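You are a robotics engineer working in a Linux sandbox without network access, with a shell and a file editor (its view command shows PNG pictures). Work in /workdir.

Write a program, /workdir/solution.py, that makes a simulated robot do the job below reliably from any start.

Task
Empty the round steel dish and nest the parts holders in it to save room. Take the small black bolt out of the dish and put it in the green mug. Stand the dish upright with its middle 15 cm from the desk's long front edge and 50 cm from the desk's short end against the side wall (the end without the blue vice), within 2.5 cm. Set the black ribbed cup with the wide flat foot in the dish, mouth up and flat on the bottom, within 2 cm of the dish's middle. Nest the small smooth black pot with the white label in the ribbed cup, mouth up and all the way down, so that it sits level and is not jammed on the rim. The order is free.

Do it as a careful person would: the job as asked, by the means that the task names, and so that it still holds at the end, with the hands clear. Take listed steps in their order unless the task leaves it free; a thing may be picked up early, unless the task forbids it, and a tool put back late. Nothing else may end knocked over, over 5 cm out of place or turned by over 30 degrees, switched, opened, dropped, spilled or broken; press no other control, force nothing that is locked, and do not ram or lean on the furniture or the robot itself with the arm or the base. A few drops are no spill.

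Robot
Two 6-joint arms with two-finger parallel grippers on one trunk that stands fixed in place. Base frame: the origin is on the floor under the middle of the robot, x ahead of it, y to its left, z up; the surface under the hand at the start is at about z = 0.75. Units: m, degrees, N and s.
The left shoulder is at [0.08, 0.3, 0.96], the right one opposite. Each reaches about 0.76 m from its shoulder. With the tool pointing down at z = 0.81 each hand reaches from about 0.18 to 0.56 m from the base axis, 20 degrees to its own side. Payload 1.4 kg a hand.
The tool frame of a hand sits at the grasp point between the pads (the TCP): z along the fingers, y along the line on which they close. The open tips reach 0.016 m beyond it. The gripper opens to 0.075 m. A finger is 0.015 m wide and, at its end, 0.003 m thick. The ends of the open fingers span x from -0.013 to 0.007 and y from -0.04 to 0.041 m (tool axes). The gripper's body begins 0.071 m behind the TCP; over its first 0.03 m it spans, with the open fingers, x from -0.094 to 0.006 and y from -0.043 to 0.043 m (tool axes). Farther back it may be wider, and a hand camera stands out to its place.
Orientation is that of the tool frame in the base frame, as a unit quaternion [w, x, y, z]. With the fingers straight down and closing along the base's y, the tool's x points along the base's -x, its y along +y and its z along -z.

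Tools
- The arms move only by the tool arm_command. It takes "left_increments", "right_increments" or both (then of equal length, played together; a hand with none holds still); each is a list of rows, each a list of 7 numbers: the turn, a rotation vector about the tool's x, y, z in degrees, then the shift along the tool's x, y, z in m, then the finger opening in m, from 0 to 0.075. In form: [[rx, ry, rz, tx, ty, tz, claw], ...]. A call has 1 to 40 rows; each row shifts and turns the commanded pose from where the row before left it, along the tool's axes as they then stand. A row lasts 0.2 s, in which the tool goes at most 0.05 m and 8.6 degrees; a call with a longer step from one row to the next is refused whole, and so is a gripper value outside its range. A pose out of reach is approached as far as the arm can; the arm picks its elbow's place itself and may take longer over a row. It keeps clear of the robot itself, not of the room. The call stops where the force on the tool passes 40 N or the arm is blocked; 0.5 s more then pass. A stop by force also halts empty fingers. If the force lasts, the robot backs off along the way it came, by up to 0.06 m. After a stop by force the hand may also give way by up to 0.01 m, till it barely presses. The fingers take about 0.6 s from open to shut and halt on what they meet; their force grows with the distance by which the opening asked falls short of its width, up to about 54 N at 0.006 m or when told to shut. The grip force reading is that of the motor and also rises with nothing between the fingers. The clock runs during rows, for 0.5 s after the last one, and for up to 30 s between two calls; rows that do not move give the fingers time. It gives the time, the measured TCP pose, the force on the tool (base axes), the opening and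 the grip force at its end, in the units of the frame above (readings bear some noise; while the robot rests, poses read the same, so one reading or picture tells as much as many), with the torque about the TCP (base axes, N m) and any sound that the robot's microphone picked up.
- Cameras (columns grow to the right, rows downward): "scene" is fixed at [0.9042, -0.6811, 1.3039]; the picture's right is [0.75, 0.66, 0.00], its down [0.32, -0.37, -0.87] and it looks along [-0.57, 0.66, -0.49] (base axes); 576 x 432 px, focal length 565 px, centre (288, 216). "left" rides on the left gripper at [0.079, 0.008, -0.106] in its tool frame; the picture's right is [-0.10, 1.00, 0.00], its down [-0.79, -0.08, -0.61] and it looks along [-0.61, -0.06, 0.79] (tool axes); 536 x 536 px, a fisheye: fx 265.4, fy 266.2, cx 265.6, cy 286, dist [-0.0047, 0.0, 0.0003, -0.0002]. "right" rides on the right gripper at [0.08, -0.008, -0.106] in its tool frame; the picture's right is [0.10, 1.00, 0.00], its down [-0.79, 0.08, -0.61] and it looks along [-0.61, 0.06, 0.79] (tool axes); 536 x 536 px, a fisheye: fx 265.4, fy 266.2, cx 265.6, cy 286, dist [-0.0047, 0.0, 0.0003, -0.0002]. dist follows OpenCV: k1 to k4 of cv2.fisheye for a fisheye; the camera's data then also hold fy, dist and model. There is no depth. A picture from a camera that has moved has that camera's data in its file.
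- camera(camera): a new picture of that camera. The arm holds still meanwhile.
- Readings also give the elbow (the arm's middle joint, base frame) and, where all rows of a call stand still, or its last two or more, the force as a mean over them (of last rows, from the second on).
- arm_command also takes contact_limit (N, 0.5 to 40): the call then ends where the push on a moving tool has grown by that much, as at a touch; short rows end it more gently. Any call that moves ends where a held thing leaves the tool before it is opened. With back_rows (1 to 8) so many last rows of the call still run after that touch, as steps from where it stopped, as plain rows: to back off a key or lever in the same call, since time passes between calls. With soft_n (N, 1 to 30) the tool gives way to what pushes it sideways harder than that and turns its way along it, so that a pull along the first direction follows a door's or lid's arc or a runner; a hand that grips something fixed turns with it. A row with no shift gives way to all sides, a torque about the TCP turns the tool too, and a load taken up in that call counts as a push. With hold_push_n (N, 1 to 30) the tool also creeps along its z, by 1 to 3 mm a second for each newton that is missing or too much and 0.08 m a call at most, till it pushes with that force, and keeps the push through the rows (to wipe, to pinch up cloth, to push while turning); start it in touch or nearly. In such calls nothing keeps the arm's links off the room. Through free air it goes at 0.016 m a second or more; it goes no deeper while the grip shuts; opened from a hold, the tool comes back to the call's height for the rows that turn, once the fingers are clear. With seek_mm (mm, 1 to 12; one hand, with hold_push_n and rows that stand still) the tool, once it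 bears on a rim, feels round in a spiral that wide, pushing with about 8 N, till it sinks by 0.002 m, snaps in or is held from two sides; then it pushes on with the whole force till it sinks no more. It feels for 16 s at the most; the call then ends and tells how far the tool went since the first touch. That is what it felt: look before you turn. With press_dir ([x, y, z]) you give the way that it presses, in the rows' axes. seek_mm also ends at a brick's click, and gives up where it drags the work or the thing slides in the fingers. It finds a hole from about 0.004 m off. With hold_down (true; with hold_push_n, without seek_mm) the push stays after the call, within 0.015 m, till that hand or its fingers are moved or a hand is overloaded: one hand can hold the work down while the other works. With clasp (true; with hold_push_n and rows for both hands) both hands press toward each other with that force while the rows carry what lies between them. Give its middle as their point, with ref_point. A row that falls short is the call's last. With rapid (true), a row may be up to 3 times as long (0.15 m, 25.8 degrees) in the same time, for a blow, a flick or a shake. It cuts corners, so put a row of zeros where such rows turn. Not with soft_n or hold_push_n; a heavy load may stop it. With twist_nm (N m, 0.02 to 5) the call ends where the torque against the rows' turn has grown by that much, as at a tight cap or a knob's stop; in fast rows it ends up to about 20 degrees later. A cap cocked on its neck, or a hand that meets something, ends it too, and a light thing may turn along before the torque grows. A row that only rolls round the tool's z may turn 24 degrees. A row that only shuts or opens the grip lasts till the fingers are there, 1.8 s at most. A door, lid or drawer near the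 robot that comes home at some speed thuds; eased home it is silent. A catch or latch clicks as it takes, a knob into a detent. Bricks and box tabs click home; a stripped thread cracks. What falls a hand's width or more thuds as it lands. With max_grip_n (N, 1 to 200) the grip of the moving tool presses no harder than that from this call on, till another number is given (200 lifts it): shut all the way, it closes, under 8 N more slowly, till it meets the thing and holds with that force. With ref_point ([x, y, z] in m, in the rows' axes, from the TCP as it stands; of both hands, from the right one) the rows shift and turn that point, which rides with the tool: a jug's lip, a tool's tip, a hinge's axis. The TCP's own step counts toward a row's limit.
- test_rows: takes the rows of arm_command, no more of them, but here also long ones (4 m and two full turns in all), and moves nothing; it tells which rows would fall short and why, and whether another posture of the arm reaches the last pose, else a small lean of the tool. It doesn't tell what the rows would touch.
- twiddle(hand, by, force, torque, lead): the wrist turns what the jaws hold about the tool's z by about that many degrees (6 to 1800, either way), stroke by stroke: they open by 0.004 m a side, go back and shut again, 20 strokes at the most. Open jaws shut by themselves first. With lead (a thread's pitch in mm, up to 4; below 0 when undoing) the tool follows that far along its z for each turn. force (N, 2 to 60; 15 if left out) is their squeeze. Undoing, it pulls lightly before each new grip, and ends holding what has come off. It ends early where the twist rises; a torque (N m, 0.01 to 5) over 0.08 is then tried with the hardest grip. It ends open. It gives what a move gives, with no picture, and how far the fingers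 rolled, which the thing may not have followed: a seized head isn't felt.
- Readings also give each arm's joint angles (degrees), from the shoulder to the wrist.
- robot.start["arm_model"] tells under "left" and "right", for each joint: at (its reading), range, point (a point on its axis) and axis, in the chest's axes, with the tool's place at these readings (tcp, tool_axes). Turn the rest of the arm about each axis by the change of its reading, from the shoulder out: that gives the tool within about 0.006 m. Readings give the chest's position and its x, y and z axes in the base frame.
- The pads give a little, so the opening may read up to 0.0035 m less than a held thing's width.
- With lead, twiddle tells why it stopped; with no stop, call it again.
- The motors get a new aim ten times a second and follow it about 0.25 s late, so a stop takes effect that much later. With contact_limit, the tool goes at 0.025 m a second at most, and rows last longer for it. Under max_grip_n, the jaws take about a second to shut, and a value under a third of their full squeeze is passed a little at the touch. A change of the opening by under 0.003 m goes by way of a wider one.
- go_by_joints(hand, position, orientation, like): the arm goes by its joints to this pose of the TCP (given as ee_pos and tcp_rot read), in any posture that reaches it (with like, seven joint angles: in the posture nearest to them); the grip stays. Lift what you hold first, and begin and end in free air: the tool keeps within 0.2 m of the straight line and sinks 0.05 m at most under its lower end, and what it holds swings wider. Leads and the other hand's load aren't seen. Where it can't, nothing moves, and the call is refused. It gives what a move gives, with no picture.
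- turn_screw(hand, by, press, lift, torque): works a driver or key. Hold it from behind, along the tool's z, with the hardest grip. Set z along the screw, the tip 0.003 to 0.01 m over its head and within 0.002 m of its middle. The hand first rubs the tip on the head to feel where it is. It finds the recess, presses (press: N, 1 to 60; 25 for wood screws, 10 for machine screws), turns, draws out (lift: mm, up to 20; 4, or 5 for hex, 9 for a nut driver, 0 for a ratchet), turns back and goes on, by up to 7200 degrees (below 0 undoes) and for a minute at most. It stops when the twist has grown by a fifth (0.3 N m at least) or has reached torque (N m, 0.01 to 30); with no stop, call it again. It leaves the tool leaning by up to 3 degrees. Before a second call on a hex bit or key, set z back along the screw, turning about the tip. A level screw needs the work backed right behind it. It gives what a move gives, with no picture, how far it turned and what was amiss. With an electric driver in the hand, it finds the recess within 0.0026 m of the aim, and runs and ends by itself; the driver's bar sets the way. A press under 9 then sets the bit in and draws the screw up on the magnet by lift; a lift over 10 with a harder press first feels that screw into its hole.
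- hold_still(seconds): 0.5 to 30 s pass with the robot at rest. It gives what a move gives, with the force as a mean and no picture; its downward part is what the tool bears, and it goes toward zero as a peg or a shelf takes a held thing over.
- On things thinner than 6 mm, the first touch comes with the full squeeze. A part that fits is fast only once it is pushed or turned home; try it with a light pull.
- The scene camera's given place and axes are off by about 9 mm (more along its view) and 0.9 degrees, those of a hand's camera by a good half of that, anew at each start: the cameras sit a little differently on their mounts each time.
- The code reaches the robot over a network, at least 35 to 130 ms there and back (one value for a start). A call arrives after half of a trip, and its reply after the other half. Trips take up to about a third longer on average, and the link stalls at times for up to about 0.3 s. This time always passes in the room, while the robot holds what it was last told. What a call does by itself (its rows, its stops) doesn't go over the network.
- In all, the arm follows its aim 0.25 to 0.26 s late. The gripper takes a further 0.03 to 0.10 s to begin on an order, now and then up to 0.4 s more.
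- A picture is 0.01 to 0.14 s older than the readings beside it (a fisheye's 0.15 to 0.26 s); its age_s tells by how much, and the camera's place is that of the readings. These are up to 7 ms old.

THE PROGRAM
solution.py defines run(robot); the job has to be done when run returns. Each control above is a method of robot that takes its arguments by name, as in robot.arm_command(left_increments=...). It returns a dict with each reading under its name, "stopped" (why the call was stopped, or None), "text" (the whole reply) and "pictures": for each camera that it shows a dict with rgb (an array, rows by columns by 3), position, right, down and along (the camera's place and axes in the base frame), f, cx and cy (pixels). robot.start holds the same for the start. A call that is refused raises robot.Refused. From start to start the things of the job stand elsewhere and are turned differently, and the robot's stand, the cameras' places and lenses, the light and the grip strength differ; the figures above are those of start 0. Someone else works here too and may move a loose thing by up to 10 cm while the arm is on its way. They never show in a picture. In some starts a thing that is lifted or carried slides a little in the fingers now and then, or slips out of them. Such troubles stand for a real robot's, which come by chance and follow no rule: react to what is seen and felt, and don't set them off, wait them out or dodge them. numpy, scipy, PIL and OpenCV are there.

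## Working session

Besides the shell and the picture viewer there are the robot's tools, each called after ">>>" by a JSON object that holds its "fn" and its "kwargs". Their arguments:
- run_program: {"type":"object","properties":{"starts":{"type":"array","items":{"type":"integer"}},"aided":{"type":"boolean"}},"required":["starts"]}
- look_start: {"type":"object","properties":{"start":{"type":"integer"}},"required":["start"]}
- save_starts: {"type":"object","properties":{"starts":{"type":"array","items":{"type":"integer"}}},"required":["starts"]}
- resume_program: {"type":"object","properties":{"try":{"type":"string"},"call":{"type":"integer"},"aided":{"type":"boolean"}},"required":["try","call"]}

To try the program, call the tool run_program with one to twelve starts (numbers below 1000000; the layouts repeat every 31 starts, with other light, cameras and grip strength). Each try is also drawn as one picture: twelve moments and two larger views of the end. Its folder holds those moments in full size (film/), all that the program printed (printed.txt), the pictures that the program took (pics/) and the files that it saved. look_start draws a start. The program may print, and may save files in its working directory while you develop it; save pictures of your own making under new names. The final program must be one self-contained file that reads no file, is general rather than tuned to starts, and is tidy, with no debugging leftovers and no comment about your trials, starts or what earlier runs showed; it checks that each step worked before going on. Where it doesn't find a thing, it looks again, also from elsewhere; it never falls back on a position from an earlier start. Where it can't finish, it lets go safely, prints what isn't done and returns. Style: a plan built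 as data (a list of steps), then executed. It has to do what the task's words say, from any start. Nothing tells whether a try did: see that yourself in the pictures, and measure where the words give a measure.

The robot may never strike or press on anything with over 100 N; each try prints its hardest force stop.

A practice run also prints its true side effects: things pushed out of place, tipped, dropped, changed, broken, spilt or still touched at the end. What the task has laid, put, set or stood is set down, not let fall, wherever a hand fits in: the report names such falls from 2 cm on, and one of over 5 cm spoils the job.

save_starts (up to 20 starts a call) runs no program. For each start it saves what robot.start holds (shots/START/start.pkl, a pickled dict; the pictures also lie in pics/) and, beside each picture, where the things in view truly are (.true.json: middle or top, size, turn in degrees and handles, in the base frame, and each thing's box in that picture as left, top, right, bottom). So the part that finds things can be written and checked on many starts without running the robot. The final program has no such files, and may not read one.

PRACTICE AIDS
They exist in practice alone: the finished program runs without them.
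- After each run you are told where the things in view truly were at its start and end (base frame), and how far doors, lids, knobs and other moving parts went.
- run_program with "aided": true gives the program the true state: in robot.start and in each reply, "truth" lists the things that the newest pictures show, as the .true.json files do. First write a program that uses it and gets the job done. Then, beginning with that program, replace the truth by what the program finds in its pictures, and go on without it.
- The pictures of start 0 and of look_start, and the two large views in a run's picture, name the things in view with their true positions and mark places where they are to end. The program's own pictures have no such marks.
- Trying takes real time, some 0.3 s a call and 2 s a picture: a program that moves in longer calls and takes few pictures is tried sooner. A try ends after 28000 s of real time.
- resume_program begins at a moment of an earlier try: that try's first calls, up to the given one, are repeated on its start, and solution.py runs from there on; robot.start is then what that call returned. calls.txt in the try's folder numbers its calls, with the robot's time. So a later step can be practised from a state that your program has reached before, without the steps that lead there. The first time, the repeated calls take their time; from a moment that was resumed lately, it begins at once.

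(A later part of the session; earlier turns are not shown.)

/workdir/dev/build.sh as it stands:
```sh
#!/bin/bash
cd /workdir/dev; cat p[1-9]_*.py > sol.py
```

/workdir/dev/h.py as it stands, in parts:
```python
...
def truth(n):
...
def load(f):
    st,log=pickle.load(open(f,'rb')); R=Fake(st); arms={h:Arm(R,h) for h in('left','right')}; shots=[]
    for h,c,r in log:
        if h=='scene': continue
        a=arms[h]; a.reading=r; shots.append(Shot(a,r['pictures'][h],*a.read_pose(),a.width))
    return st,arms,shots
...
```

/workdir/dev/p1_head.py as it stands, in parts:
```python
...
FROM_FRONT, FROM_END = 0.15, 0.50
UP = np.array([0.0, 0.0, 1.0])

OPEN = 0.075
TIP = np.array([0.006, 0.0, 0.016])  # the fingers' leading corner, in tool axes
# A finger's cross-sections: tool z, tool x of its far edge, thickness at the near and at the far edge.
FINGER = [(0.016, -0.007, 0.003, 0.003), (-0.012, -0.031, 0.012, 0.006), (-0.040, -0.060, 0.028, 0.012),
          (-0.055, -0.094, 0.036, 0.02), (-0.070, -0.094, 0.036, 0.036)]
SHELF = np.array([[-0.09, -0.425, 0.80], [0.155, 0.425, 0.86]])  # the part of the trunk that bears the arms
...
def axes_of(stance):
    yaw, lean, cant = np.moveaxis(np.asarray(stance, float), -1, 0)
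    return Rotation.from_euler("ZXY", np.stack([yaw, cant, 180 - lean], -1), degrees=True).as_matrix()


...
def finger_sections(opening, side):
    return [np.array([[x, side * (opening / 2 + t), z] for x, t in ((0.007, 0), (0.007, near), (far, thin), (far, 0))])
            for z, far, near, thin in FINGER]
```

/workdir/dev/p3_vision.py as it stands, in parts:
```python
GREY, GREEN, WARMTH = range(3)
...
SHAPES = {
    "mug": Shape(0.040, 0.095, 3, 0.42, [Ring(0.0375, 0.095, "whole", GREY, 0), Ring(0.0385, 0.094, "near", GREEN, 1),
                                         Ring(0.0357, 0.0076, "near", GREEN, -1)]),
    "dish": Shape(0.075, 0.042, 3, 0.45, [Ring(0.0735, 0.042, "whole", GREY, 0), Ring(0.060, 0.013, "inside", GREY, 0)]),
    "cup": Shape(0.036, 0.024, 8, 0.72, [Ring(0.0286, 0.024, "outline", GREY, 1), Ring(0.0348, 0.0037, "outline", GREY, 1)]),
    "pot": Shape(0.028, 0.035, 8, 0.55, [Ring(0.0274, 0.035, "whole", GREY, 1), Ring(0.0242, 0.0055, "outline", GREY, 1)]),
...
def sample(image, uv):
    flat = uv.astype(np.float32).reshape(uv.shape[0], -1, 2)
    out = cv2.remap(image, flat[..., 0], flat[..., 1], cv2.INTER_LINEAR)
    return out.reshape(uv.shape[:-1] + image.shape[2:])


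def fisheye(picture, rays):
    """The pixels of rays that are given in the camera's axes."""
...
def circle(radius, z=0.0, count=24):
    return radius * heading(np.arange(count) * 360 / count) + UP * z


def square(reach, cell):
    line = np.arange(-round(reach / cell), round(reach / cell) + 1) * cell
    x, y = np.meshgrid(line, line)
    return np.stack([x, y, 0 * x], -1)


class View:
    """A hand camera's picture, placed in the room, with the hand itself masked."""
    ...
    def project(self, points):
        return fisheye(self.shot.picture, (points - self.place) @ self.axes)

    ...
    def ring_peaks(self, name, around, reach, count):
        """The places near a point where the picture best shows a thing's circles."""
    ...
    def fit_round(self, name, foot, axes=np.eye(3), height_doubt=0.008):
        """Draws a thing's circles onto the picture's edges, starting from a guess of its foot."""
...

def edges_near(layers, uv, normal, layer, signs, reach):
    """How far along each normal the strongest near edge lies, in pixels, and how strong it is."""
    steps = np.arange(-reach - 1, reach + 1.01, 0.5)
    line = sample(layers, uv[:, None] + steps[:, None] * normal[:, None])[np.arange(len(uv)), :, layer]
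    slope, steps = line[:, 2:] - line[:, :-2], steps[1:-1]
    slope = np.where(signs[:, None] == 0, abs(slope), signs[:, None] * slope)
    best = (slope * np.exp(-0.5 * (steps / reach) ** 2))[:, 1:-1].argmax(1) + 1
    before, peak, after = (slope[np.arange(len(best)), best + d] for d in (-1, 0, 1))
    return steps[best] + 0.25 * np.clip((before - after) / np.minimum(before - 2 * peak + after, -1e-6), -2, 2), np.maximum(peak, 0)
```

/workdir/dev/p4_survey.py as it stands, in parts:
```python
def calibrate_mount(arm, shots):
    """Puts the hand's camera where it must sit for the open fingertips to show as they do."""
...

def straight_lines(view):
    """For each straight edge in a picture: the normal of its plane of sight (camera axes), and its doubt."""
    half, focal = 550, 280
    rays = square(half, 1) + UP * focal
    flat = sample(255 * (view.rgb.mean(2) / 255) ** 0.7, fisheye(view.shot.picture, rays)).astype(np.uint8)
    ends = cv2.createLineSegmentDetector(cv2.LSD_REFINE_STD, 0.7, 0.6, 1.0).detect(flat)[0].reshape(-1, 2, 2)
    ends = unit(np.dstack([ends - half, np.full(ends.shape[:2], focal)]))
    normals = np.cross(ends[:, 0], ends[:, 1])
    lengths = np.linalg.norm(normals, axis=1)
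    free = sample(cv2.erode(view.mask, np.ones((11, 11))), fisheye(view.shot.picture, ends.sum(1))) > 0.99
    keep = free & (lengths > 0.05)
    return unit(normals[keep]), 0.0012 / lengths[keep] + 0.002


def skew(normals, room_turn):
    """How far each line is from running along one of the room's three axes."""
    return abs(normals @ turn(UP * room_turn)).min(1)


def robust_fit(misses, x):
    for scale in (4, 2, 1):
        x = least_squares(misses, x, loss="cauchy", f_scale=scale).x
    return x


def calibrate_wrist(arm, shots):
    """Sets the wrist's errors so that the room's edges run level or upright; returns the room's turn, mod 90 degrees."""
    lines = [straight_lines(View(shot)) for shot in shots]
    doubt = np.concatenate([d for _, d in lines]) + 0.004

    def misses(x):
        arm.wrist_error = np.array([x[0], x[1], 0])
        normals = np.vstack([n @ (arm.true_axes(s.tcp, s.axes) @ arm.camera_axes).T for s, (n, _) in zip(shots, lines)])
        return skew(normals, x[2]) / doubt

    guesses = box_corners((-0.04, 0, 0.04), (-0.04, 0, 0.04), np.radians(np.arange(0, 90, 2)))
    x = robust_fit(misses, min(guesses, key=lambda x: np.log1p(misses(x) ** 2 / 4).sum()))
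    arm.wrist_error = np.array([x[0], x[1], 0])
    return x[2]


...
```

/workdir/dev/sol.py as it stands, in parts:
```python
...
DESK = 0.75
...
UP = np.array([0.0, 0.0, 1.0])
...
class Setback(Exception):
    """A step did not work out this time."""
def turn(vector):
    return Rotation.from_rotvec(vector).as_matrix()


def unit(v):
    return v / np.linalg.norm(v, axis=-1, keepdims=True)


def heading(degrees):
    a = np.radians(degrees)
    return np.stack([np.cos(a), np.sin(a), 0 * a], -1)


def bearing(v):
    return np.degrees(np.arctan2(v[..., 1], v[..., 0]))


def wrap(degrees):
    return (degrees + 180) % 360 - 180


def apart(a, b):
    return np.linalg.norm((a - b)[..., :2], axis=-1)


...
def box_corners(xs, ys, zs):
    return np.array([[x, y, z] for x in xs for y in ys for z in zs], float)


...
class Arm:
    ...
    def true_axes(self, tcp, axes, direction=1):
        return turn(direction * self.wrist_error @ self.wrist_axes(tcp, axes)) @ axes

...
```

View /workdir/dev/m1.png

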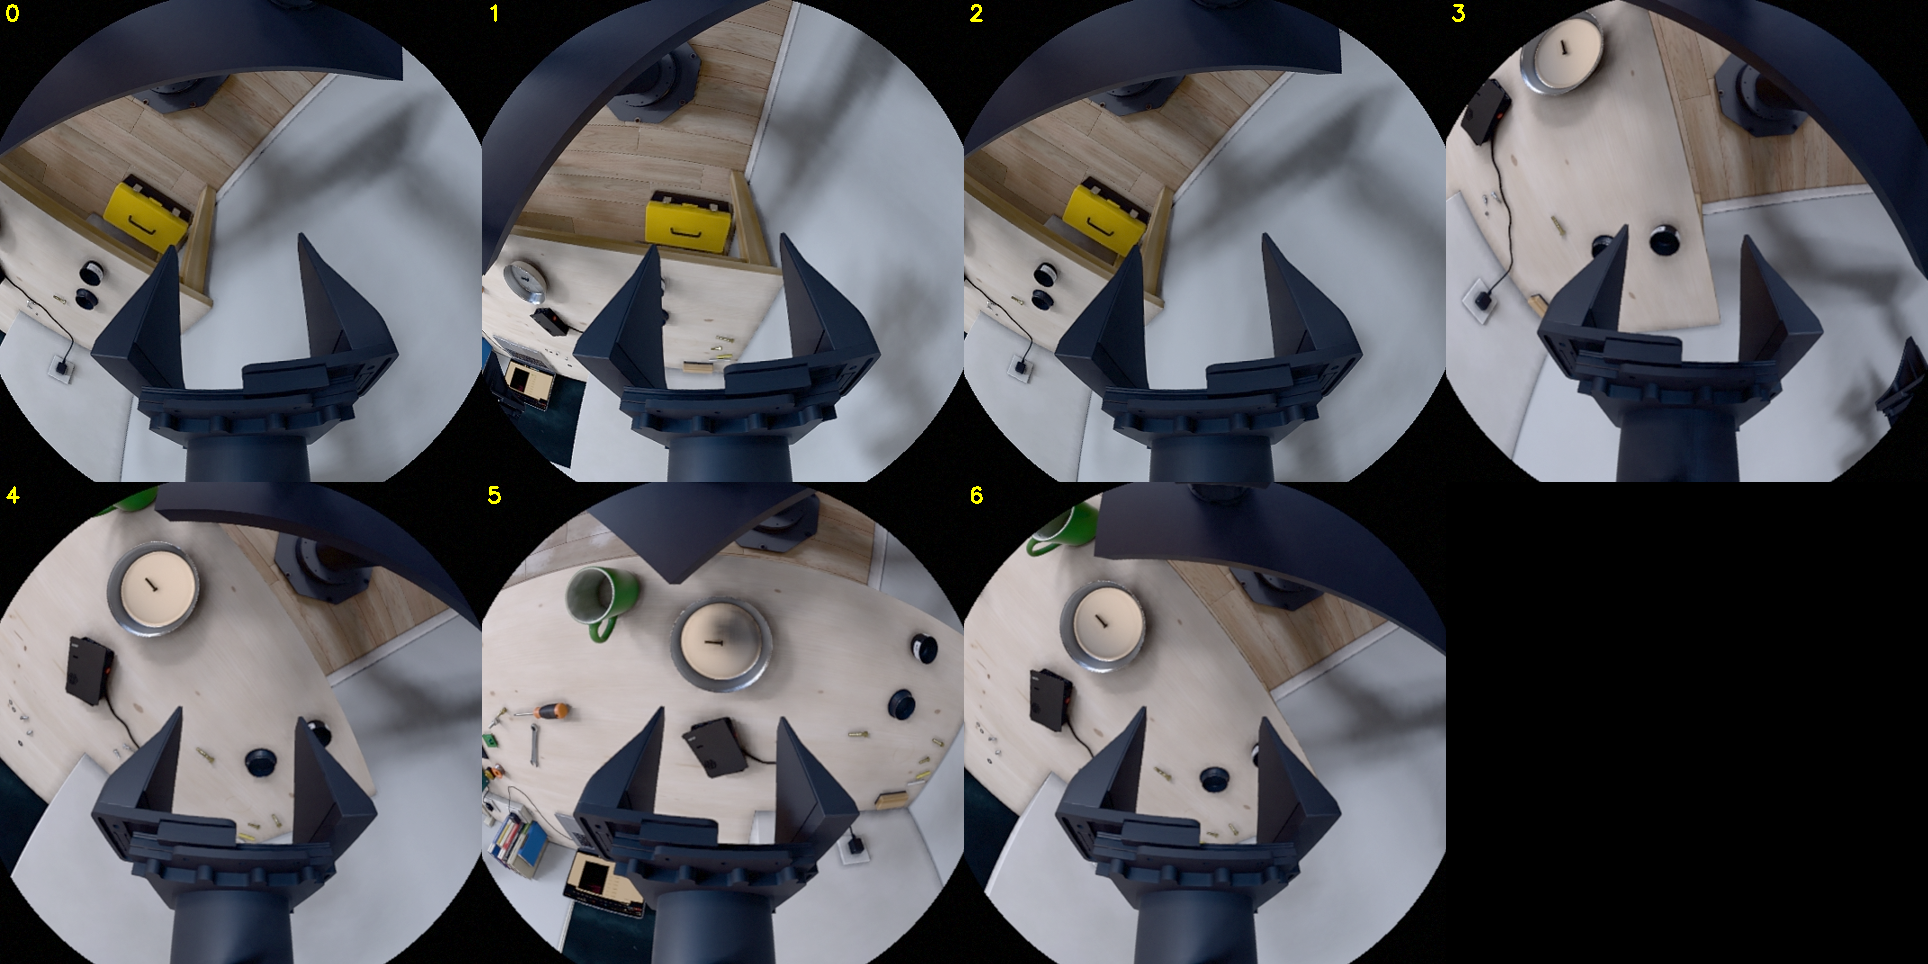

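```bash
cd /workdir && python3 - <<'EOF'
p='dev/p4_survey.py'; s=open(p).read()
s=s[:s.index('def straight_lines')]+'''def straight_lines(view):
    """For each straight edge in a picture: the normal of its plane of sight (camera axes), and its doubt."""
    half, focal = 550, 280
    rays = square(half, 1) + UP * focal
    flat = sample(255 * (view.rgb.mean(2) / 255) ** 0.7, fisheye(view.shot.picture, rays)).astype(np.uint8)
    ends = cv2.createLineSegmentDetector(cv2.LSD_REFINE_STD, 0.7, 0.6, 1.0).detect(flat)[0].reshape(-1, 2, 2)
    ends = unit(np.dstack([ends - half, np.full(ends.shape[:2], focal)]))
    normals = np.cross(ends[:, 0], ends[:, 1])
    lengths = np.linalg.norm(normals, axis=1)
    free = sample(cv2.erode(view.mask, np.ones((11, 11))), fisheye(view.shot.picture, ends.sum(1))) > 0.99
    keep = free & (lengths > 0.05)
    return unit(normals[keep]), 0.0012 / lengths[keep] + 0.006


def calibrate_wrist(arm, shots):
    """Sets the wrist's tilt errors so that the room's edges run level or upright.

    Returns the room's turn as this hand sees it, in degrees mod 90.
    """
    lines = [straight_lines(View(shot)) for shot in shots]
    doubt = np.concatenate([d for _, d in lines])

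    def misses(x):
        arm.wrist_error = np.array([x[0], x[1], 0])
        normals = np.vstack([n @ (arm.true_axes(s.tcp, s.axes) @ arm.camera_axes).T for s, (n, _) in zip(shots, lines)])
        return abs(normals @ turn(UP * x[2])).min(1) / doubt

    guesses = box_corners((-0.04, 0, 0.04), (-0.04, 0, 0.04), np.radians(np.arange(0, 90, 2)))
    x = min(guesses, key=lambda x: np.log1p(misses(x) ** 2 / 4).sum())
    for scale in (2, 1, 0.6):
        x = least_squares(misses, x, loss="cauchy", f_scale=scale).x
    arm.wrist_error = np.array([x[0], x[1], 0])
    return np.degrees(x[2])


def common_turn(sightings):
    """The turn of all cameras about the upright, in degrees, by which they best agree on where things are."""
    pull, hold = 0.0, 0.03 ** -2
    for pairs in sightings:
        eyes = np.array([view.place for view, _ in pairs])
        rays = np.array([foot for _, foot in pairs]) - eyes
        weights = 1 / (0.004 ** 2 + 0.02 ** 2 * apart(rays, 0) ** 2)
        feet, swing = eyes + rays, np.cross(UP, rays)
        feet, swing = (v - np.average(v, 0, weights) for v in (feet, swing))
        pull -= weights @ (feet * swing).sum(1)
        hold += weights @ (swing * swing).sum(1)
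    return np.degrees(pull / hold)


def rise_across(view, layer, points):
    """The rise of a layer from row to row of these points, as a median over the columns in view."""
    uv = view.project(points)
    values = sample(np.log(view.grey + 5) if layer == GREY else view.layers[..., layer], uv)
    free = sample(view.mask, uv) > 0.99
    values = gaussian_filter1d(values, 1.5, axis=0)
    rise = np.ma.masked_array(np.roll(values, -5, 0) - np.roll(values, 5, 0), ~(np.roll(free, -9, 0) & np.roll(free, 9, 0)))
    rise[:9] = rise[-9:] = np.ma.masked
    return np.where(rise.count(1) > 0.3 * points.shape[1], np.ma.median(rise, 1).filled(0), 0)


def consensus(estimates, what):
    """The weighted mean of those (value, weight) pairs that lie near the best-backed value."""
    if not estimates:
        raise Setback(f"{what} was not seen")
    values, weights = np.array([v for v, _ in estimates]), np.array([w for _, w in estimates])
    near = np.linalg.norm((values[:, None] - values).reshape(len(values), len(values), -1), axis=2) < 0.025
    backers = near[(near @ np.sqrt(weights)).argmax()]
    return np.average(values[backers], 0, weights[backers])


def front_edge(views, inward, along, feet):
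    """How far inward the desk's front edge lies: the last brightening line before the things."""
    depths = (feet @ inward).min() + np.arange(-0.3, -0.01, 0.001)
    stretch = np.median(feet @ along) + np.arange(-0.15, 0.15, 0.003)
    points = depths[:, None, None] * inward + stretch[:, None] * along + UP * DESK
    estimates = []
    for view in views:
        rise = rise_across(view, GREY, points)
        peaks, _ = find_peaks(rise, height=max(0.1, 0.3 * rise.max()))
        if len(peaks):
            estimates.append((depths[peaks[-1]], np.linalg.norm(points[peaks[-1]].mean(0) - view.place) ** -4))
    return consensus(estimates, "the desk's front edge")


def wall_end(views, inward, along, feet, front):
    """How far along the desk ends: there the wood's warm colour gives way to the side wall's grey."""
    places = (feet @ along).max() + np.arange(0.01, 0.6, 0.001)
    points = places[:, None, None] * along + (front + np.arange(0.015, 0.25, 0.002))[:, None] * inward + UP * DESK
    estimates = []
    for view in views:
        fall = -rise_across(view, WARMTH, points)
        if fall.max() > 3:
            estimates.append((places[fall.argmax()], np.linalg.norm(points[fall.argmax()].mean(0) - view.place) ** -4))
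    return consensus(estimates, "the desk's end at the wall")


'''
open(p,'w').write(s)

p='dev/p3_vision.py'; s=open(p).read()
s=s.replace('''

def edges_near(''','''
    def find_round(self, name, around, reach, support):
        """The best true fit of a thing near a point, or None. support gives the height that it would stand at."""
        fits = []
        for peak in self.ring_peaks(name, around, reach, 4):
            peak = self.place + (peak - self.place) * (support(name, peak) - self.place[2]) / (peak[2] - self.place[2])
            fit = self.fit_round(name, peak)
            if fit.quality > SHAPES[name].quality and fit.seen > 0.45 and not (name == "pot" and self.shows_cup(fit.foot)):
                fits.append(fit)
        return max(fits, key=lambda fit: fit.quality * fit.seen ** 0.25, default=None)

    def shows_cup(self, pot_foot):
        """Whether what looks like the pot's rim is that of the ribbed cup."""
        rim = pot_foot + UP * SHAPES["pot"].height
        foot = rim + (rim - self.place) * 0.04 - UP * SHAPES["cup"].height
        return self.fit_round("cup", foot).quality > SHAPES["cup"].quality

    def find_bolt(self, around, reach):
        """The middle and the yaw of the bolt-shaped black mark near a point, at that point's height; or None."""
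        cell = 0.0007
        grid = around + square(reach + 0.02, cell)
        uv = self.project(grid)
        flat = cv2.GaussianBlur(sample(self.grey, uv), (0, 0), 1.0) + 5
        shade = 1 - flat / cv2.morphologyEx(flat, cv2.MORPH_CLOSE, cv2.getStructuringElement(cv2.MORPH_ELLIPSE, (23, 23)))
        hidden = cv2.dilate((sample(self.mask, uv) < 0.99).astype(np.uint8), np.ones((5, 5)))
        marks = []
        for level in (0.3, 0.45):
            _, labels, stats, _ = cv2.connectedComponentsWithStats((shade > level).astype(np.uint8))
            for label in np.flatnonzero(abs(stats[:, cv2.CC_STAT_AREA] * cell ** 2 - 2e-4) < 1.4e-4):
                mark = labels == label
                points = grid[mark] - grid[mark].mean(0)
                axes = np.linalg.svd(points, full_matrices=False)[2]
                spread = points @ axes.T
                length, width, _ = np.ptp(spread, axis=0) + cell
                middle = grid[mark].mean(0) + axes[0] * (spread[:, 0].max() + spread[:, 0].min()) / 2
                if 0.022 < length < 0.035 and width < 0.014 and apart(middle, around) < reach and not hidden[mark].any():
                    marks.append((np.percentile(shade[mark], 70) - 20 * abs(length - 0.028), middle, bearing(axes[0])))
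        best = max(marks, key=lambda mark: mark[0], default=(0,))
        return best[1:] if best[0] > 0.35 else None


def edges_near(''')
open(p,'w').write(s)
EOF
dev/build.sh
cat > dev/t4.py <<'EOF'
from h import *
def survey(arms,shots):
    turns={}
    for a in arms.values():
        S=[s for s in shots if s.arm is a]; calibrate_mount(a,S); turns[a]=calibrate_wrist(a,S)
    room=bearing(heading(4*np.array(list(turns.values()))).sum(0))/4
    for it in range(2):
        for a in turns: a.wrist_error[2]=np.radians(wrap(4*(turns[a]-room))/4)
        views=[View(s) for s in shots]; S={}
        for name in SHAPES:
            S[name]=[(v,f.foot) for v in views if (f:=v.find_round(name,v.place*[1,1,0]+UP*DESK,0.5,lambda n,p:DESK))]
        things={n:consensus([(f,np.linalg.norm(f-v.place)**-4) for v,f in S[n]],n) for n in S}
        if it==0: r0=room; room+=common_turn([[(v,f) for v,f in S[n] if apart(f,things[n])<0.04] for n in S])
    feet=np.array(list(things.values())); I=max(heading(room+90*np.arange(4)),key=lambda d:(feet@d).min()); A=np.cross(UP,I)
    fr=front_edge(views,I,A,feet); en=wall_end(views,I,A,feet,fr)
    return things,I,(fr+.15)*I+(en-.5)*A+UP*DESK,r0,room,views,S
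for n in (3,4,6,8,10,20):
    st,arms,shots=load(f'runs/008_start{n}/log.pkl'); T=truth(n); t0=time.time()
    things,I,goal,r0,room,views,S=survey(arms,shots)
    print(n,'%.1f %.1f %.1f'%(r0,room,bearing(I)),(goal-T['goal'])*1000,{k:(len(S[k]),str((v-T[k])*1000)) for k,v in things.items()},'%.1fs'%(time.time()-t0))
    print('     ',[(str((b[0]-T['bolt'])*1000),round(b[1])) for v in views if (b:=v.find_bolt(things['dish']+UP*0.016,0.06))],[str((b[0]-T['bolt'])*1000) for v in views if (b:=v.find_bolt(T['goal']+UP*0.003,0.35))])
EOF
python3 dev/t4.py
cat > dev/t5.py <<'EOF'
from h import *
for n in range(31):
    T=truth(n); print(n,T['boltyaw'],' '.join(f"{k}{np.round(T[k][:2]*100).astype(int)}" for k in ('dish','mug','cup','pot') if k in T),'mug-dish %.0f'%(apart(T['mug'],T['dish'])*1000) if 'mug' in T else '',[int(apart(T[k],T['goal'])*1000) for k in('cup','pot') if k in T], int(apart(T['box'],T['dish'])*1000) if 'box' in T else '')
EOF
python3 dev/t5.py
```

```text
3 -0.3 0.2 0.2 [-2.9  7.4  0. ] {'mug': (5, '[-0.1  4.1 -1.9]'), 'dish': (3, '[-5.4  0.8  2.2]'), 'cup': (3, '[-3.8  9.  -0.1]'), 'pot': (2, '[-1.9  5.8  1.3]')} 17.1s
      [('[-0.5 12.1  6.2]', -92), ('[-4.1 -3.9  6.2]', -95)] ['[ 24.4 328.8  -9. ]', '[13.3  3.  -9. ]', '[ 20.2 336.1  -9. ]', '[ -40.4 -139.5   -9. ]', '[-174.7  -62.9   -9. ]', '[-214.6  -51.4   -9. ]']
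4 -44.8 -45.1 -45.1 [ 1.1 -1.8  0. ] {'mug': (1, '[7.1 7.9 1.2]'), 'dish': (4, '[3.4 2.6 3. ]'), 'cup': (1, '[ 5.  -5.3 -1.2]'), 'pot': (4, '[ 3.7 -3.2 -1.3]')} 17.6s
      [('[3.7 3.3 7. ]', 44), ('[6.8 2.3 7. ]', 45), ('[2.8 3.8 7. ]', 45)] ['[ 110.9 -151.    -9. ]', '[372.4 310.6  -9. ]', '[ 4.1 -1.3 -9. ]', '[ 9.1  1.8 -9. ]', '[ 6.2 -1.  -9. ]']
6 3.0 0.5 0.5 [-1.6  6.7  0. ] {'mug': (4, '[-1.1  2.5 -1.1]'), 'dish': (6, '[-3.3  3.5  1.5]'), 'cup': (4, '[-4.5  6.7  1.8]'), 'pot': (3, '[-6.   7.7  0.8]')} 16.7s
      [('[-8.7 13.4  5.5]', -92), ('[ 3.2 23.9  5.5]', -90), ('[-2.1  7.1  5.5]', -92), ('[-4.3 -0.9  5.5]', -93), ('[-8.  -4.4  5.5]', -94)] ['[ 1.5 -0.8 -9. ]', '[ 47.2 409.4  -9. ]', '[13.7  8.6 -9. ]', '[ 5.6  9.7 -9. ]', '[ 3.9  6.2 -9. ]', '[ 2.   5.9 -9. ]', '[-72.8 389.6  -9. ]']
8 0.6 0.3 0.3 [-0.4  7.1  0. ] {'mug': (4, '[ 3.4  2.1 -3.8]'), 'dish': (5, '[-1.9  2.5  1.6]'), 'cup': (4, '[-2.9  7.3  3.2]'), 'pot': (3, '[-3.2  6.1  4. ]')} 16.3s
      [('[-2.4 15.3  5.6]', -92), ('[-4.5 14.9  5.6]', -90), ('[-1.9  0.6  5.6]', -92), ('[-1.1  1.7  5.6]', -93), ('[-1.2  3.1  5.6]', -95)] ['[ 8.5  3.4 -9. ]', '[-37.  377.4  -9. ]', '[ 6.3  0.6 -9. ]', '[ 6.1  4.5 -9. ]', '[ 7.5 11.1 -9. ]', '[ 9.4 15.4 -9. ]', '[-79.1 443.5  -9. ]']
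10 43.2 44.9 -45.1 [-3.  -2.7  0. ] {'mug': (1, '[ 3.9 -5.2 -2. ]'), 'dish': (4, '[-1.7  3.5  3.6]'), 'cup': (3, '[-2.9 -2.7  0. ]'), 'pot': (4, '[-4.1  0.5  1.1]')} 20.1s
      [('[0.5 4.7 7.6]', 45), ('[-4.6 11.2  7.6]', 45), ('[-0.5  4.   7.6]', 45), ('[ 1.  -5.3  7.6]', 46), ('[-2.   6.9  7.6]', 44)] ['[298.1 223.3  -9. ]', '[  1.6 -25.7  -9. ]', '[295.8 232.1  -9. ]', '[-4.3  0.9 -9. ]', '[-0.4 -2.7 -9. ]', '[ 3.2 -8.7 -9. ]', '[ 0.5 -0.8 -9. ]']
20 0.6 -0.2 -0.2 [-0.9 -1.7  0. ] {'mug': (4, '[-7.   1.9  1.8]'), 'dish': (5, '[-2.9  3.4  1. ]'), 'cup': (1, '[1.7 1.2 1.9]'), 'pot': (1, '[2.5 1.7 1.6]')} 14.9s
      [('[-0.4  5.6  5. ]', -92), ('[-3.2  8.8  5. ]', -94), ('[-1.3  6.1  5. ]', -94), ('[-6.1 -8.6  5. ]', -97)] ['[12.1 -4.6 -9. ]', '[11.  -4.6 -9. ]', '[173.2  49.4  -9. ]', '[ 7.2  2.8 -9. ]', '[-208.2   92.7   -9. ]']
0 -90.0 dish[51 -8] mug[ 50 -33] cup[56 26] pot[40 21] mug-dish 251 [165, 156] 206
1 -90.0 dish[51 -8] mug[ 53 -27] cup[57 25] pot[44 29] mug-dish 190 [158, 204] 206
2 -90.0 dish[51 -8] mug[ 55 -39] cup[60 27] pot[45 25] mug-dish 310 [182, 165] 206
3 -90.0 dish[56 -3] mug[ 49 -21] cup[60 31] pot[48 40] mug-dish 192 [160, 264] 
4 -135.0 dish[ 27 -38] mug[  4 -53] cup[65 -9] pot[54 -3] mug-dish 273 [301, 268] 206
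5 -90.0 dish[ 51 -13] mug[ 46 -40] cup[61 33] pot[48 23] mug-dish 274 [293, 182] 206
6 -90.0 dish[ 46 -13] mug[ 49 -31] cup[38 26] pot[50 24] mug-dish 180 [229, 189] 206
7 -90.0 dish[51 -8] mug[ 54 -23] cup[45 38] pot[41 25] mug-dish 154 [291, 189] 206
8 -90.0 dish[46 -8] mug[ 54 -26] cup[40 25] pot[37 35] mug-dish 199 [163, 270] 206
9 -90.0 dish[46 -8] mug[ 47 -31] cup[44 35] pot[35 25] mug-dish 226 [255, 192] 206
10 -135.0 dish[ 27 -45] mug[  9 -52] cup[ 58 -22] pot[ 49 -14] mug-dish 193 [211, 214] 205
11 -90.0 dish[46 -8] mug[ 44 -33] cup[51 36] pot[40 28] mug-dish 247 [264, 192] 206
12 -90.0 dish[51 -8] mug[ 55 -40] cup[50 22] pot[45 32] mug-dish 318 [126, 232] 206
13 -90.0 dish[51 -8] mug[ 45 -22] cup[56 40] pot[45 27] mug-dish 152 [299, 185] 206
14 -90.0 dish[51 -8] mug[ 49 -39] cup[50 39] pot[40 27] mug-dish 313 [294, 206] 206
15 -90.0 dish[ 56 -13] mug[ 50 -28] cup[57 34] pot[55 19] mug-dish 164 [291, 141] 206
16 -90.0 dish[51 -8] mug[ 51 -29] cup[59 38] pot[55 27] mug-dish 207 [290, 171] 206
17 -90.0 dish[46 -3] mug[ 43 -26] cup[55 37] pot[42 40] mug-dish 229 [232, 252] 206
18 -90.0 dish[56 -8] mug[ 53 -38] cup[56 34] pot[45 34] mug-dish 303 [235, 263] 206
19 -90.0 dish[51 -8] mug[ 54 -30] cup[52 36] pot[41 32] mug-dish 217 [256, 250] 206
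20 -90.0 dish[56 -8] mug[ 56 -38] cup[59 38] pot[45 35] mug-dish 297 [275, 276] 206
21 -90.0 dish[ 51 -13] mug[ 47 -26] cup[60 34] pot[42 19] mug-dish 139 [298, 174] 206
22 -90.0 dish[ 46 -13] mug[ 50 -39] cup[52 34] pot[40 28] mug-dish 268 [298, 241] 206
23 -90.0 dish[ 51 -13] mug[ 52 -45] cup[57 27] pot[47 31] mug-dish 323 [221, 264] 206
24 -90.0 dish[56 -8] mug[ 48 -30] cup[60 32] pot[50 35] mug-dish 231 [223, 259] 206
25 -90.0 dish[51 -8] mug[ 52 -24] cup[58 40] pot[44 32] mug-dish 162 [305, 233] 206
26 -90.0 dish[46 -8] mug[ 39 -24] cup[48 37] pot[42 27] mug-dish 176 [270, 172] 206
27 -90.0 dish[56 -3] mug[ 53 -26] cup[54 38] pot[45 29] mug-dish 236 [237, 187] 
28 -90.0 dish[51 -8] mug[ 49 -36] cup[52 32] pot[55 22] mug-dish 282 [220, 125] 206
29 -90.0 dish[46 -3] mug[ 40 -25] cup[39 40] pot[41 31] mug-dish 225 [264, 167] 206
30 -90.0 dish[51 -8] mug[ 43 -24] cup[50 32] pot[48 23] mug-dish 177 [222, 137] 206
```

```bash
cd /workdir && python3 - <<'EOF'
p='dev/p3_vision.py'; s=open(p).read()
s=s.replace('''    def find_bolt(''','''    def handle_votes(self, foot):
        """For every 10 degrees round the mug: how much speaks for its handle being there."""
        body = np.zeros_like(self.mask)
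        hull = self.project(foot + np.vstack([circle(0.042), circle(0.042, SHAPES["mug"].height)]))
        cv2.fillConvexPoly(body, cv2.convexHull(hull.astype(np.int32)), 1)
        uv = self.project(foot + np.array([circle(r, z, 36) for r, z in ((0.06, 0.077), (0.071, 0.058), (0.062, 0.035))]))
        green = sample(cv2.dilate(self.layers[..., GREEN], np.ones((3, 3))), uv) > 8
        return (np.where(green, 1, -1) * sample(self.mask * (1 - body), uv)).sum(0)

    def find_bolt(''')
open(p,'w').write(s)
p='dev/p1_head.py'; s=open(p).read()
s=s.replace('''for z, far, near, thin in FINGER]
''','''for z, far, near, thin in FINGER]


def hand_points(opening):
    """Points all over the hand, its camera and its wrist, from the fingertips' leading corner, in tool axes."""
    parts = [box_corners(np.linspace(-0.094, 0.007, 5), np.linspace(-0.07, 0.07, 6), (-0.06, -0.1)),
             box_corners((-0.12, -0.06, 0.0), (-0.04, 0, 0.04), (-0.13, -0.2)),
             box_corners((0.03, 0.06, 0.085, 0.102), (-0.027, 0, 0.027), (-0.088, -0.125))]
    for side in (-1, 1):
        sections = finger_sections(opening, side)
        parts += [np.linspace(a, b, 3, endpoint=False).reshape(-1, 3) for a, b in zip(sections, sections[1:])]
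    return np.vstack(parts) - TIP
''')
open(p,'w').write(s)
EOF
cat > dev/p5_bench.py <<'EOF'
class Bench:
    """What is known of the desk and of the things on it. A thing's place is the middle of its foot."""

    def __init__(self):
        self.things = {}
        self.handle_votes = np.zeros(36)
        self.bolt_yaw = 0.0
        self.inward, self.along = np.eye(3)[:2]
        self.front = self.end = np.inf

    @property
    def spot(self):
        """Where the dish is to stand."""
        return (self.front + FROM_FRONT) * self.inward + (self.end - FROM_END) * self.along + UP * DESK

    def read_survey(self, shots):
        """Calibrates the hands on these pictures, then finds the things and the desk's edges in them."""
        turns = {}
        for arm in dict.fromkeys(shot.arm for shot in shots):
            own = [shot for shot in shots if shot.arm is arm]
            calibrate_mount(arm, own)
            turns[arm] = calibrate_wrist(arm, own)

        def views_for(room_turn):
            for arm, seen in turns.items():
                arm.wrist_error[2] = np.radians(wrap(4 * (seen - room_turn)) / 4)
            return [View(shot) for shot in shots]

        def place_of(name):
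            return consensus([(foot, np.linalg.norm(foot - views[i].place) ** -4) for i, foot in sightings[name]], f"the {name}")

        self.things = {}
        room_turn = bearing(heading(4 * np.array(list(turns.values()))).sum(0)) / 4
        views = views_for(room_turn)
        sightings = {name: [] for name in SHAPES}
        for i, view in enumerate(views):
            for name in SHAPES:
                fit = view.find_round(name, view.place + UP * (DESK - view.place[2]), 0.48, self.support)
                if fit:
                    sightings[name].append((i, fit.foot))
        sightings = {name: [(i, foot) for i, foot in found if apart(foot, place_of(name)) < 0.05] if found else []
                     for name, found in sightings.items()}
        room_turn += common_turn([[(views[i], foot) for i, foot in found] for found in sightings.values() if found])
        rough, views = views, views_for(room_turn)
        sightings = {name: [(i, views[i].place + views[i].axes @ rough[i].axes.T @ (foot - rough[i].place)) for i, foot in found]
                     for name, found in sightings.items()}
        self.things = {name: place_of(name) for name in SHAPES}
        self.handle_votes = sum(views[i].handle_votes(foot) for i, foot in sightings["mug"])

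        # All things lie ahead of the robot, and seen from the front the side wall is at the desk's left end.
        feet = np.array(list(self.things.values()))
        self.inward = max(heading(room_turn + 90 * np.arange(4)), key=lambda way: (feet @ way).min())
        self.along = np.cross(UP, self.inward)
        front = front_edge(views, self.inward, self.along, feet)
        self.front, self.end = front, wall_end(views, self.inward, self.along, feet, front)

    def within(self, point, name, radius):
        return name in self.things and apart(point, self.things[name]) < radius

    def support(self, name, point):
        """The height of what a thing would stand on at this point."""
        z = DESK
        if name in ("cup", "pot", "bolt") and self.within(point, "dish", 0.06):
            z = self.things["dish"][2] + DISH_FLOOR
        if name == "pot" and self.within(point, "cup", 0.02):
            z += CUP_FLOOR
        return z

    def gap(self, points, but=()):
        """How far points are from the robot's shelf and from the things on the desk."""
        gaps = [np.maximum(SHELF[0] - points, points - SHELF[1]).max(-1)]
        for name in set(self.things) & set(SHAPES) - set(but):
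            foot, shape = self.things[name], SHAPES[name]
            radius, height = apart(points, foot), points[..., 2] - foot[2]
            aside = radius - shape.radius
            if name == "dish":
                aside = np.maximum(aside, 0.052 + 0.45 * height - radius)
            gaps.append(np.maximum(aside, height - shape.height))
            if name == "mug":
                handle = foot + 0.058 * heading(10 * gaussian_filter1d(self.handle_votes, 0.8, mode="wrap").argmax())
                gaps.append(np.maximum(apart(points, handle) - 0.022, height - 0.087))
        return np.min(gaps, 0)

    def clutter_gap(self, points):
        """How far points are from the back of the desk, where other low things lie about."""
        return np.maximum(self.front + 0.27 - points @ self.inward, points[..., 2] - DESK - 0.04)

    def is_free(self, name, foot):
        """Whether a thing can stand on the desk at this place."""
        radius = SHAPES[name].radius
        return (radius + 0.01 < foot @ self.inward - self.front < 0.27 - radius and self.end - foot @ self.along > 0.12
                and not self.within(foot, "dish" if name != "dish" else "", 0.075)
                and self.gap(foot + np.vstack([circle(radius, 0.02), circle(radius / 2, 0.02)]), [name]).min() > 0.025)

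    def pose_cost(self, arm, tips, stances, opening, but, rise):
        """How awkward these poses are, from which the hand must also rise; infinite where they will not do."""
        axes = axes_of(stances.reshape(-1, 3))
        tips = np.broadcast_to(tips, stances.shape).reshape(-1, 3)
        strain = np.maximum(arm.strain(tips, axes), arm.strain(tips + UP * rise, axes))
        cost, easy = np.full(len(tips), np.inf), strain < 1
        points = tips[easy, None] + hand_points(opening) @ axes[easy].transpose(0, 2, 1)
        gap = np.minimum(self.gap(points, but), self.end - 0.015 - points @ self.along).min(1, initial=1)
        clutter = self.clutter_gap(points).min(1, initial=1)
        cost[easy] = np.where(gap > 0.004, 3 * strain[easy] ** 2 + 4 * np.clip(1 - gap / 0.025, 0, 1) ** 2 + (clutter < 0), np.inf)
        return cost.reshape(stances.shape[:-1])

    def route(self, arm, tip, stance):
        """Waypoints round the arm's base to a pose, as low as the things on the way allow."""
        ends = np.array([arm.tip, tip]) - arm.base
        stances = np.array([arm.stance, stance])
        stances[:, 0] = bearing(ends) + wrap(stances[:, 0] - bearing(ends))
        count = int(max(apart(*ends) / 0.02, np.ptp(stances, axis=0).max() / 7)) + 2
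        radii, angles, heights = np.linspace(*np.c_[apart(ends, 0), bearing(ends), ends[:, 2]], count).T
        tips = arm.base + radii[:, None] * heading(angles) + heights[:, None] * UP
        stances = np.linspace(*stances, count)
        body, but = hand_points(arm.opening), []
        if arm.load:
            body, but = np.vstack([body, arm.load.points]), [arm.load.name, *arm.load.contents]
        body = body @ axes_of(stances).transpose(0, 2, 1)
        for _ in range(40):
            points = tips[:, None] + body
            gap = np.min([self.gap(points, but), self.clutter_gap(points) + 0.01, points[..., 2] - DESK], 0)
            tips[gap.min(1) < 0.016, 2] += 0.005
        z = maximum_filter1d(tips[:, 2], 3)
        tips[:, 2] = np.minimum(np.maximum.accumulate(z), np.maximum.accumulate(z[::-1])[::-1])
        return list(zip(tips, stances))


Move = namedtuple("Move", "cost arm pick place")
YAWS = np.arange(-180, 180, 10)


def stance_grid(yaws, leans, cants):
    """Stances as a table: a row for each yaw, a column for each tilt."""
    return box_corners(yaws, leans, cants).reshape(len(yaws), -1, 3)


def grip_offset(name, stance):
    """Where the fingertips hold a thing, from its foot."""
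    yaw, lean, cant = np.moveaxis(np.asarray(stance), -1, 0)
    if name == "dish":
        return UP * 0.025 - 0.0655 * heading(yaw + 90 * np.sign(cant)) - 0.004 * heading(yaw)
    if name == "bolt":
        return -0.003 * heading(yaw)
    return UP * (0.008 if name == "cup" else 0.024) - (0.006 - 0.0001 * lean[..., None]) * heading(yaw)


def best_move(bench, arms, name, target):
    """The easiest way for one hand to carry a round thing upright to a place, or None."""
    stances = stance_grid(YAWS, np.arange(0, 45, 5), (-DISH_SLANT, DISH_SLANT) if name == "dish" else (0,))
    offsets, foot = grip_offset(name, stances), bench.things[name]
    opening = SPREAD[name]
    moves = []
    for arm in arms:
        pick = bench.pose_cost(arm, foot + offsets, stances, opening, [name] + ["cup"] * (name == "pot" and bench.within(foot, "cup", 0.03)), 0.06)
        place = bench.pose_cost(arm, target + offsets, stances, opening, [name] + ["cup"] * (name == "pot" and bench.within(target, "cup", 0.03)), 0.06)
        rolls = [wrap(YAWS - bearing(point - arm.base)) for point in (foot, target)]
        total = ((pick + ((stances[..., 1] - 15) / 25) ** 2)[:, None] + place
                 + (abs(rolls[0][:, None] - rolls[1]) / 120 + (abs(rolls[0][:, None]) + abs(rolls[1])) / 300)[..., None])
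        i, j, tilt = np.unravel_index(total.argmin(), total.shape)
        moves.append(Move(total[i, j, tilt], arm, stances[i, tilt], stances[j, tilt]))
    move = min(moves, key=lambda move: move.cost)
    return move if np.isfinite(move.cost) else None


def best_bolt_move(bench, arms):
    """The easiest way for one hand to take the bolt across its shank and to dip into the mug, or None."""
    askew = np.arange(-30, 31, 10)
    picks = stance_grid(bench.bolt_yaw + np.r_[askew, askew + 180], np.arange(0, 40, 5), np.arange(-20, 21, 5))
    dips = stance_grid(YAWS, np.arange(10, 35, 5), np.arange(-10, 11, 5))
    moves = []
    for arm in arms:
        pick = bench.pose_cost(arm, bench.things["bolt"] + grip_offset("bolt", picks), picks, SPREAD["bolt"], [], 0.06)
        pick += (np.r_[askew, askew][:, None] / 22) ** 2 + (picks[..., 1] / 25) ** 2 + (picks[..., 2] / 14) ** 2
        dip = bench.pose_cost(arm, bench.things["mug"] + dip_offset(dips), dips, 0.005, ["mug"], 0.08)
        dip += ((dips[..., 1] - 20) / 10) ** 2 + (dips[..., 2] / 5) ** 2 + abs(wrap(dips[..., 0] - bearing(bench.things["mug"] - arm.base))) / 150
        moves.append(Move(pick.min() + dip.min(), arm, picks.reshape(-1, 3)[pick.argmin()], dips.reshape(-1, 3)[dip.argmin()]))
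    move = min(moves, key=lambda move: move.cost)
    return move if np.isfinite(move.cost) else None


def dip_offset(stance):
    """Where the fingertips are, from the mug's foot, when the shut fingers fill its mouth."""
    return UP * SHAPES["mug"].height - axes_of(stance) @ [-0.018, 0, -0.039] * [1, 1, 0] - UP * 0.045


EOF
python3 - <<'EOF'
p='/workdir/dev/p1_head.py'; s=open(p).read()
s=s.replace('''UP = np.array([0.0, 0.0, 1.0])
''','''DISH_FLOOR, DISH_SLANT, CUP_FLOOR = 0.013, 22, 0.003
UP = np.array([0.0, 0.0, 1.0])
''').replace('''OPEN = 0.075
''','''OPEN = 0.075
SPREAD = {"bolt": 0.026, "dish": 0.034, "cup": OPEN, "pot": OPEN}  # the fingers' opening before they take a thing
''')
open(p,'w').write(s)
EOF
dev/build.sh
cat > dev/t5.py <<'EOF'
from h import *
st,arms,shots=load('runs/008_start3/log.pkl'); A=list(arms.values())
def bench(T):
    b=Bench(); b.things={k:T[k].copy() for k in('dish','mug','cup','pot','bolt')}; b.inward=T['inward']; b.along=np.cross(UP,b.inward); b.front=T['goal']@b.inward-.15; b.end=T['goal']@b.along+.5
    b.handle_votes[int(round(bearing(T['handle'])/10))%36]=1; b.bolt_yaw=T['boltyaw']; return b
f=lambda m: 'NONE' if m is None else f"{m.arm.side[0]} {m.cost:.1f} {wrap(m.pick).astype(int)}>{m.place.astype(int)[0] if (m.pick[1:]==m.place[1:]).all() else m.place.astype(int)}"
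if __name__=='__main__':
  for n in range(31):
    T=truth(n); b=bench(T); t0=time.time(); o=[f(best_bolt_move(b,A)),f(best_move(b,A,'dish',b.spot))]
    b.things['dish']=b.spot; o.append(f(best_move(b,A,'cup',b.spot+UP*.013))); b.things['cup']=b.spot+UP*.013; o.append(f(best_move(b,A,'pot',b.spot+UP*.016)))
    print(n,' | '.join(o),'%.1f'%(time.time()-t0))
EOF
python3 dev/t5.py
```

```text
Traceback (most recent call last):
  File "/workdir/dev/t5.py", line 9, in <module>
    T=truth(n); b=bench(T); t0=time.time(); o=[f(best_bolt_move(b,A)),f(best_move(b,A,'dish',b.spot))]
                                                 ~~~~~~~~~~~~~~^^^^^
  File "/workdir/dev/sol.py", line 689, in best_bolt_move
    dip = bench.pose_cost(arm, bench.things["mug"] + dip_offset(dips), dips, 0.005, ["mug"], 0.08)
                                                     ~~~~~~~~~~^^^^^^
  File "/workdir/dev/sol.py", line 698, in dip_offset
    return UP * SHAPES["mug"].height - axes_of(stance) @ [-0.018, 0, -0.039] * [1, 1, 0] - UP * 0.045
                                       ~~~~~~~^^^^^^^^
  File "/workdir/dev/sol.py", line 63, in axes_of
    return Rotation.from_euler("ZXY", np.stack([yaw, cant, 180 - lean], -1), degrees=True).as_matrix()
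           ~~~~~~~~~~~~~~~~~~~^^^^^^^^^^^^^^^^^^^^^^^^^^^^^^^^^^^^^^^^^^^^^^^^^^^^^^^^^^^^
  File "scipy/spatial/transform/_rotation.pyx", line 1428, in scipy.spatial.transform._rotation.Rotation.from_euler
  File "scipy/spatial/transform/_rotation.pyx", line 541, in scipy.spatial.transform._rotation._format_angles
ValueError: Expected `angles` to be at most 2-dimensional with width equal to number of axes specified, got (36, 25, 3) for shape
```

```bash
cd /workdir && python3 - <<'EOF'
p='dev/p1_head.py'; s=open(p).read()
s=s.replace('''    yaw, lean, cant = np.moveaxis(np.asarray(stance, float), -1, 0)
    return Rotation.from_euler("ZXY", np.stack([yaw, cant, 180 - lean], -1), degrees=True).as_matrix()''','''    yaw, lean, cant = np.reshape(stance, (-1, 3)).T
    return Rotation.from_euler("ZXY", np.c_[yaw, cant, 180 - lean], degrees=True).as_matrix().reshape(*np.shape(stance), 3)''')
open(p,'w').write(s)
EOF
dev/build.sh; python3 dev/t5.py
```

```text
Traceback (most recent call last):
  File "/workdir/dev/t5.py", line 10, in <module>
    b.things['dish']=b.spot; o.append(f(best_move(b,A,'cup',b.spot+UP*.013))); b.things['cup']=b.spot+UP*.013; o.append(f(best_move(b,A,'pot',b.spot+UP*.016)))
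                                                                                                                          ~~~~~~~~~^^^^^^^^^^^^^^^^^^^^^^^^^^
  File "/workdir/dev/sol.py", line 669, in best_move
    pick = bench.pose_cost(arm, foot + offsets, stances, opening, [name] + ["cup"] * (name == "pot" and bench.within(foot, "cup", 0.03)), 0.06)
                                                                           ~~~~~~~~^~~~~~~~~~~~~~~~~~~~~~~~~~~~~~~~~~~~~~~~~~~~~~~~~~~~~
TypeError: can't multiply sequence by non-int of type 'numpy.bool'
```

```bash
cd /workdir && python3 - <<'EOF'
p='dev/p5_bench.py'; s=open(p).read()
a=s.index('        pick = bench.pose_cost(arm, foot + offsets'); b=s.index('        rolls = ')
s=s[:a]+'''        pick, place = (bench.pose_cost(arm, point + offsets, stances, SPREAD[name], [name, *bench.holders_at(point)], 0.06)
                       for point in (foot, target))
'''+s[b:]
s=s.replace("    opening = SPREAD[name]\n","")
s=s.replace('''    def support(self''','''    def holders_at(self, point):
        return [name for name in ("cup", "pot") if self.within(point, name, 0.03)]

    def support(self''')
open(p,'w').write(s)
EOF
dev/build.sh; python3 dev/t5.py
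```

```text
0 r 0.3 [90 10 -5]>[ 0 20  0] | l 0.3 [-80  15  22]>-60 | l 0.3 [-10  20   0]>-30 | l 0.1 [-10  20   0]>-20 0.2
1 r 0.3 [90 10 -5]>[ 0 20  0] | l 0.3 [-80  15  22]>-60 | l 0.4 [-20  20   0]>-40 | l 0.1 [ 0 20  0]>-20 0.2
2 r 0.3 [90 10 -5]>[-10  20   0] | l 0.3 [-80  15  22]>-60 | l 0.5 [ 0 25  0]>-20 | l 0.1 [-10  20   0]>-30 0.2
3 r 3.0 [100  10 -15]>[10 20  0] | l 0.4 [ 10  20 -22]>30 | l 0.6 [-10  25   0]>-30 | l 0.2 [10 25  0]>-20 0.2
4 r 0.5 [45  5  0]>[-160   20    0] | r 0.1 [-30  15 -22]>0 | r 2.4 [20 40  0]>10 | r 0.3 [30 25  0]>10 0.2
5 r 0.2 [90  0 -5]>[-10  20   0] | r 0.3 [-10  20  22]>10 | l 0.7 [ 0 25  0]>-30 | l 0.2 [-10  25   0]>-30 0.2
6 r 0.0 [90  0  0]>[ 0 20  0] | r 0.2 [ 40  20 -22]>60 | l 0.2 [-10  15   0]>-30 | l 0.0 [-10  15   0]>-30 0.2
7 r 0.6 [ 90   0 -10]>[10 20  0] | l 0.3 [-80  15  22]>-60 | l 0.3 [10 15  0]>-20 | l 0.1 [-10  20   0]>-30 0.2
8 r 0.0 [90  0  0]>[ 0 20  0] | l 0.2 [-70  15  22]>-50 | l 0.2 [-10  10   0]>-30 | l 0.1 [10 15  0]>-30 0.3
9 r 0.0 [90  0  0]>[ 0 20  0] | l 0.2 [-70  15  22]>-50 | l 0.2 [10 15  0]>-20 | l 0.0 [-10  15   0]>-30 0.2
10 r 0.7 [45  0  0]>[ 0 20  0] | r 0.0 [-40  15 -22]>-10 | r 0.4 [10 20  0]>0 | r 0.0 [20 15  0]>-10 0.2
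11 r 0.0 [90  0  0]>[ 0 20  0] | l 0.2 [-70  15  22]>-50 | l 0.2 [10 15  0]>-20 | l 0.1 [ 0 15  0]>-20 0.3
12 r 0.3 [90 10 -5]>[-10  20   0] | l 0.3 [-80  15  22]>-60 | l 0.7 [-70  20   0]>-80 | l 0.1 [ 0 20  0]>-30 0.2
13 r 0.9 [100   0  -5]>[10 20  0] | l 0.3 [-80  15  22]>-60 | l 0.3 [10 20  0]>-20 | l 0.1 [ 0 20  0]>-20 0.2
14 r 0.3 [90 10 -5]>[-10  20   0] | l 0.3 [-80  15  22]>-60 | l 0.3 [10 15  0]>-20 | l 0.1 [ 0 20  0]>-20 0.2
15 r 1.6 [110   0 -10]>[ 0 20  0] | r 0.4 [ 60  20 -22]>80 | l 0.9 [ 0 30  0]>-30 | l 0.6 [-20  30   0]>-30 0.2
16 r 0.3 [90 10 -5]>[ 0 20  0] | l 0.3 [-80  15  22]>-60 | l 0.5 [10 20  0]>-20 | l 0.1 [ 0 20  0]>-20 0.3
17 r 0.2 [90  5 -5]>[10 20  0] | l 0.1 [-30  20 -22]>-10 | l 0.2 [10 15  0]>-20 | l 0.1 [20 15  0]>-20 0.3
18 r 1.5 [ 90  15 -10]>[-10  20   0] | l 0.4 [-90  20  22]>-70 | l 0.6 [ 0 25  0]>-20 | l 0.4 [10 30  0]>-20 0.2
19 r 0.3 [90 10 -5]>[ 0 20  0] | l 0.3 [-80  15  22]>-60 | l 0.2 [10 15  0]>-20 | l 0.1 [10 20  0]>-20 0.2
20 r 1.6 [ 90  15 -10]>[-10  20   0] | l 0.4 [-90  20  22]>-70 | l 0.6 [10 25  0]>-20 | l 0.4 [10 30  0]>-20 0.2
21 r 0.5 [90  0 -5]>[10 20  0] | r 0.3 [ 50  20 -22]>70 | l 0.5 [ 0 25  0]>-30 | l 0.2 [-20  25   0]>-30 0.2
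22 r 0.0 [90  0  0]>[-10  20   0] | r 0.2 [ 40  20 -22]>60 | l 0.2 [10 15  0]>-30 | l 0.0 [ 0 15  0]>-30 0.2
23 r 0.2 [90  0 -5]>[-20  20   0] | r 0.3 [ 0 20 22]>10 | l 0.4 [ 0 20  0]>-30 | l 0.2 [ 0 25  0]>-30 0.2
24 r 1.5 [ 90  15 -10]>[ 0 20  0] | l 0.4 [-90  20  22]>-70 | l 0.6 [ 0 25  0]>-20 | l 0.4 [10 30  0]>-20 0.2
25 r 0.7 [ 90   0 -10]>[10 20  0] | l 0.3 [-80  15  22]>-60 | l 0.5 [10 25  0]>-20 | l 0.1 [ 0 20  0]>-30 0.2
26 r 0.0 [90  0  0]>[10 20  0] | l 0.2 [-70  20  22]>-50 | l 0.2 [10 15  0]>-30 | l 0.0 [-10  15   0]>-30 0.3
27 r 2.5 [ 80  25 -10]>[ 0 20  0] | l 0.3 [-70  20  22]>-50 | l 0.5 [10 25  0]>-20 | l 0.2 [ 0 25  0]>-20 0.1
28 r 0.3 [90 10 -5]>[-10  20   0] | l 0.3 [-80  15  22]>-60 | l 0.3 [ 0 15  0]>-30 | l 0.7 [60 20  0]>20 0.2
29 r 0.2 [90  5 -5]>[10 20  0] | l 0.1 [-30  20 -22]>-10 | l 0.4 [ 0 15  0]>-40 | l 0.0 [ 0 15  0]>-20 0.2
30 r 0.4 [100   5  -5]>[10 20  0] | l 0.3 [-80  15  22]>-60 | l 0.5 [40 20  0]>10 | l 0.3 [-40  20   0]>-50 0.2
```

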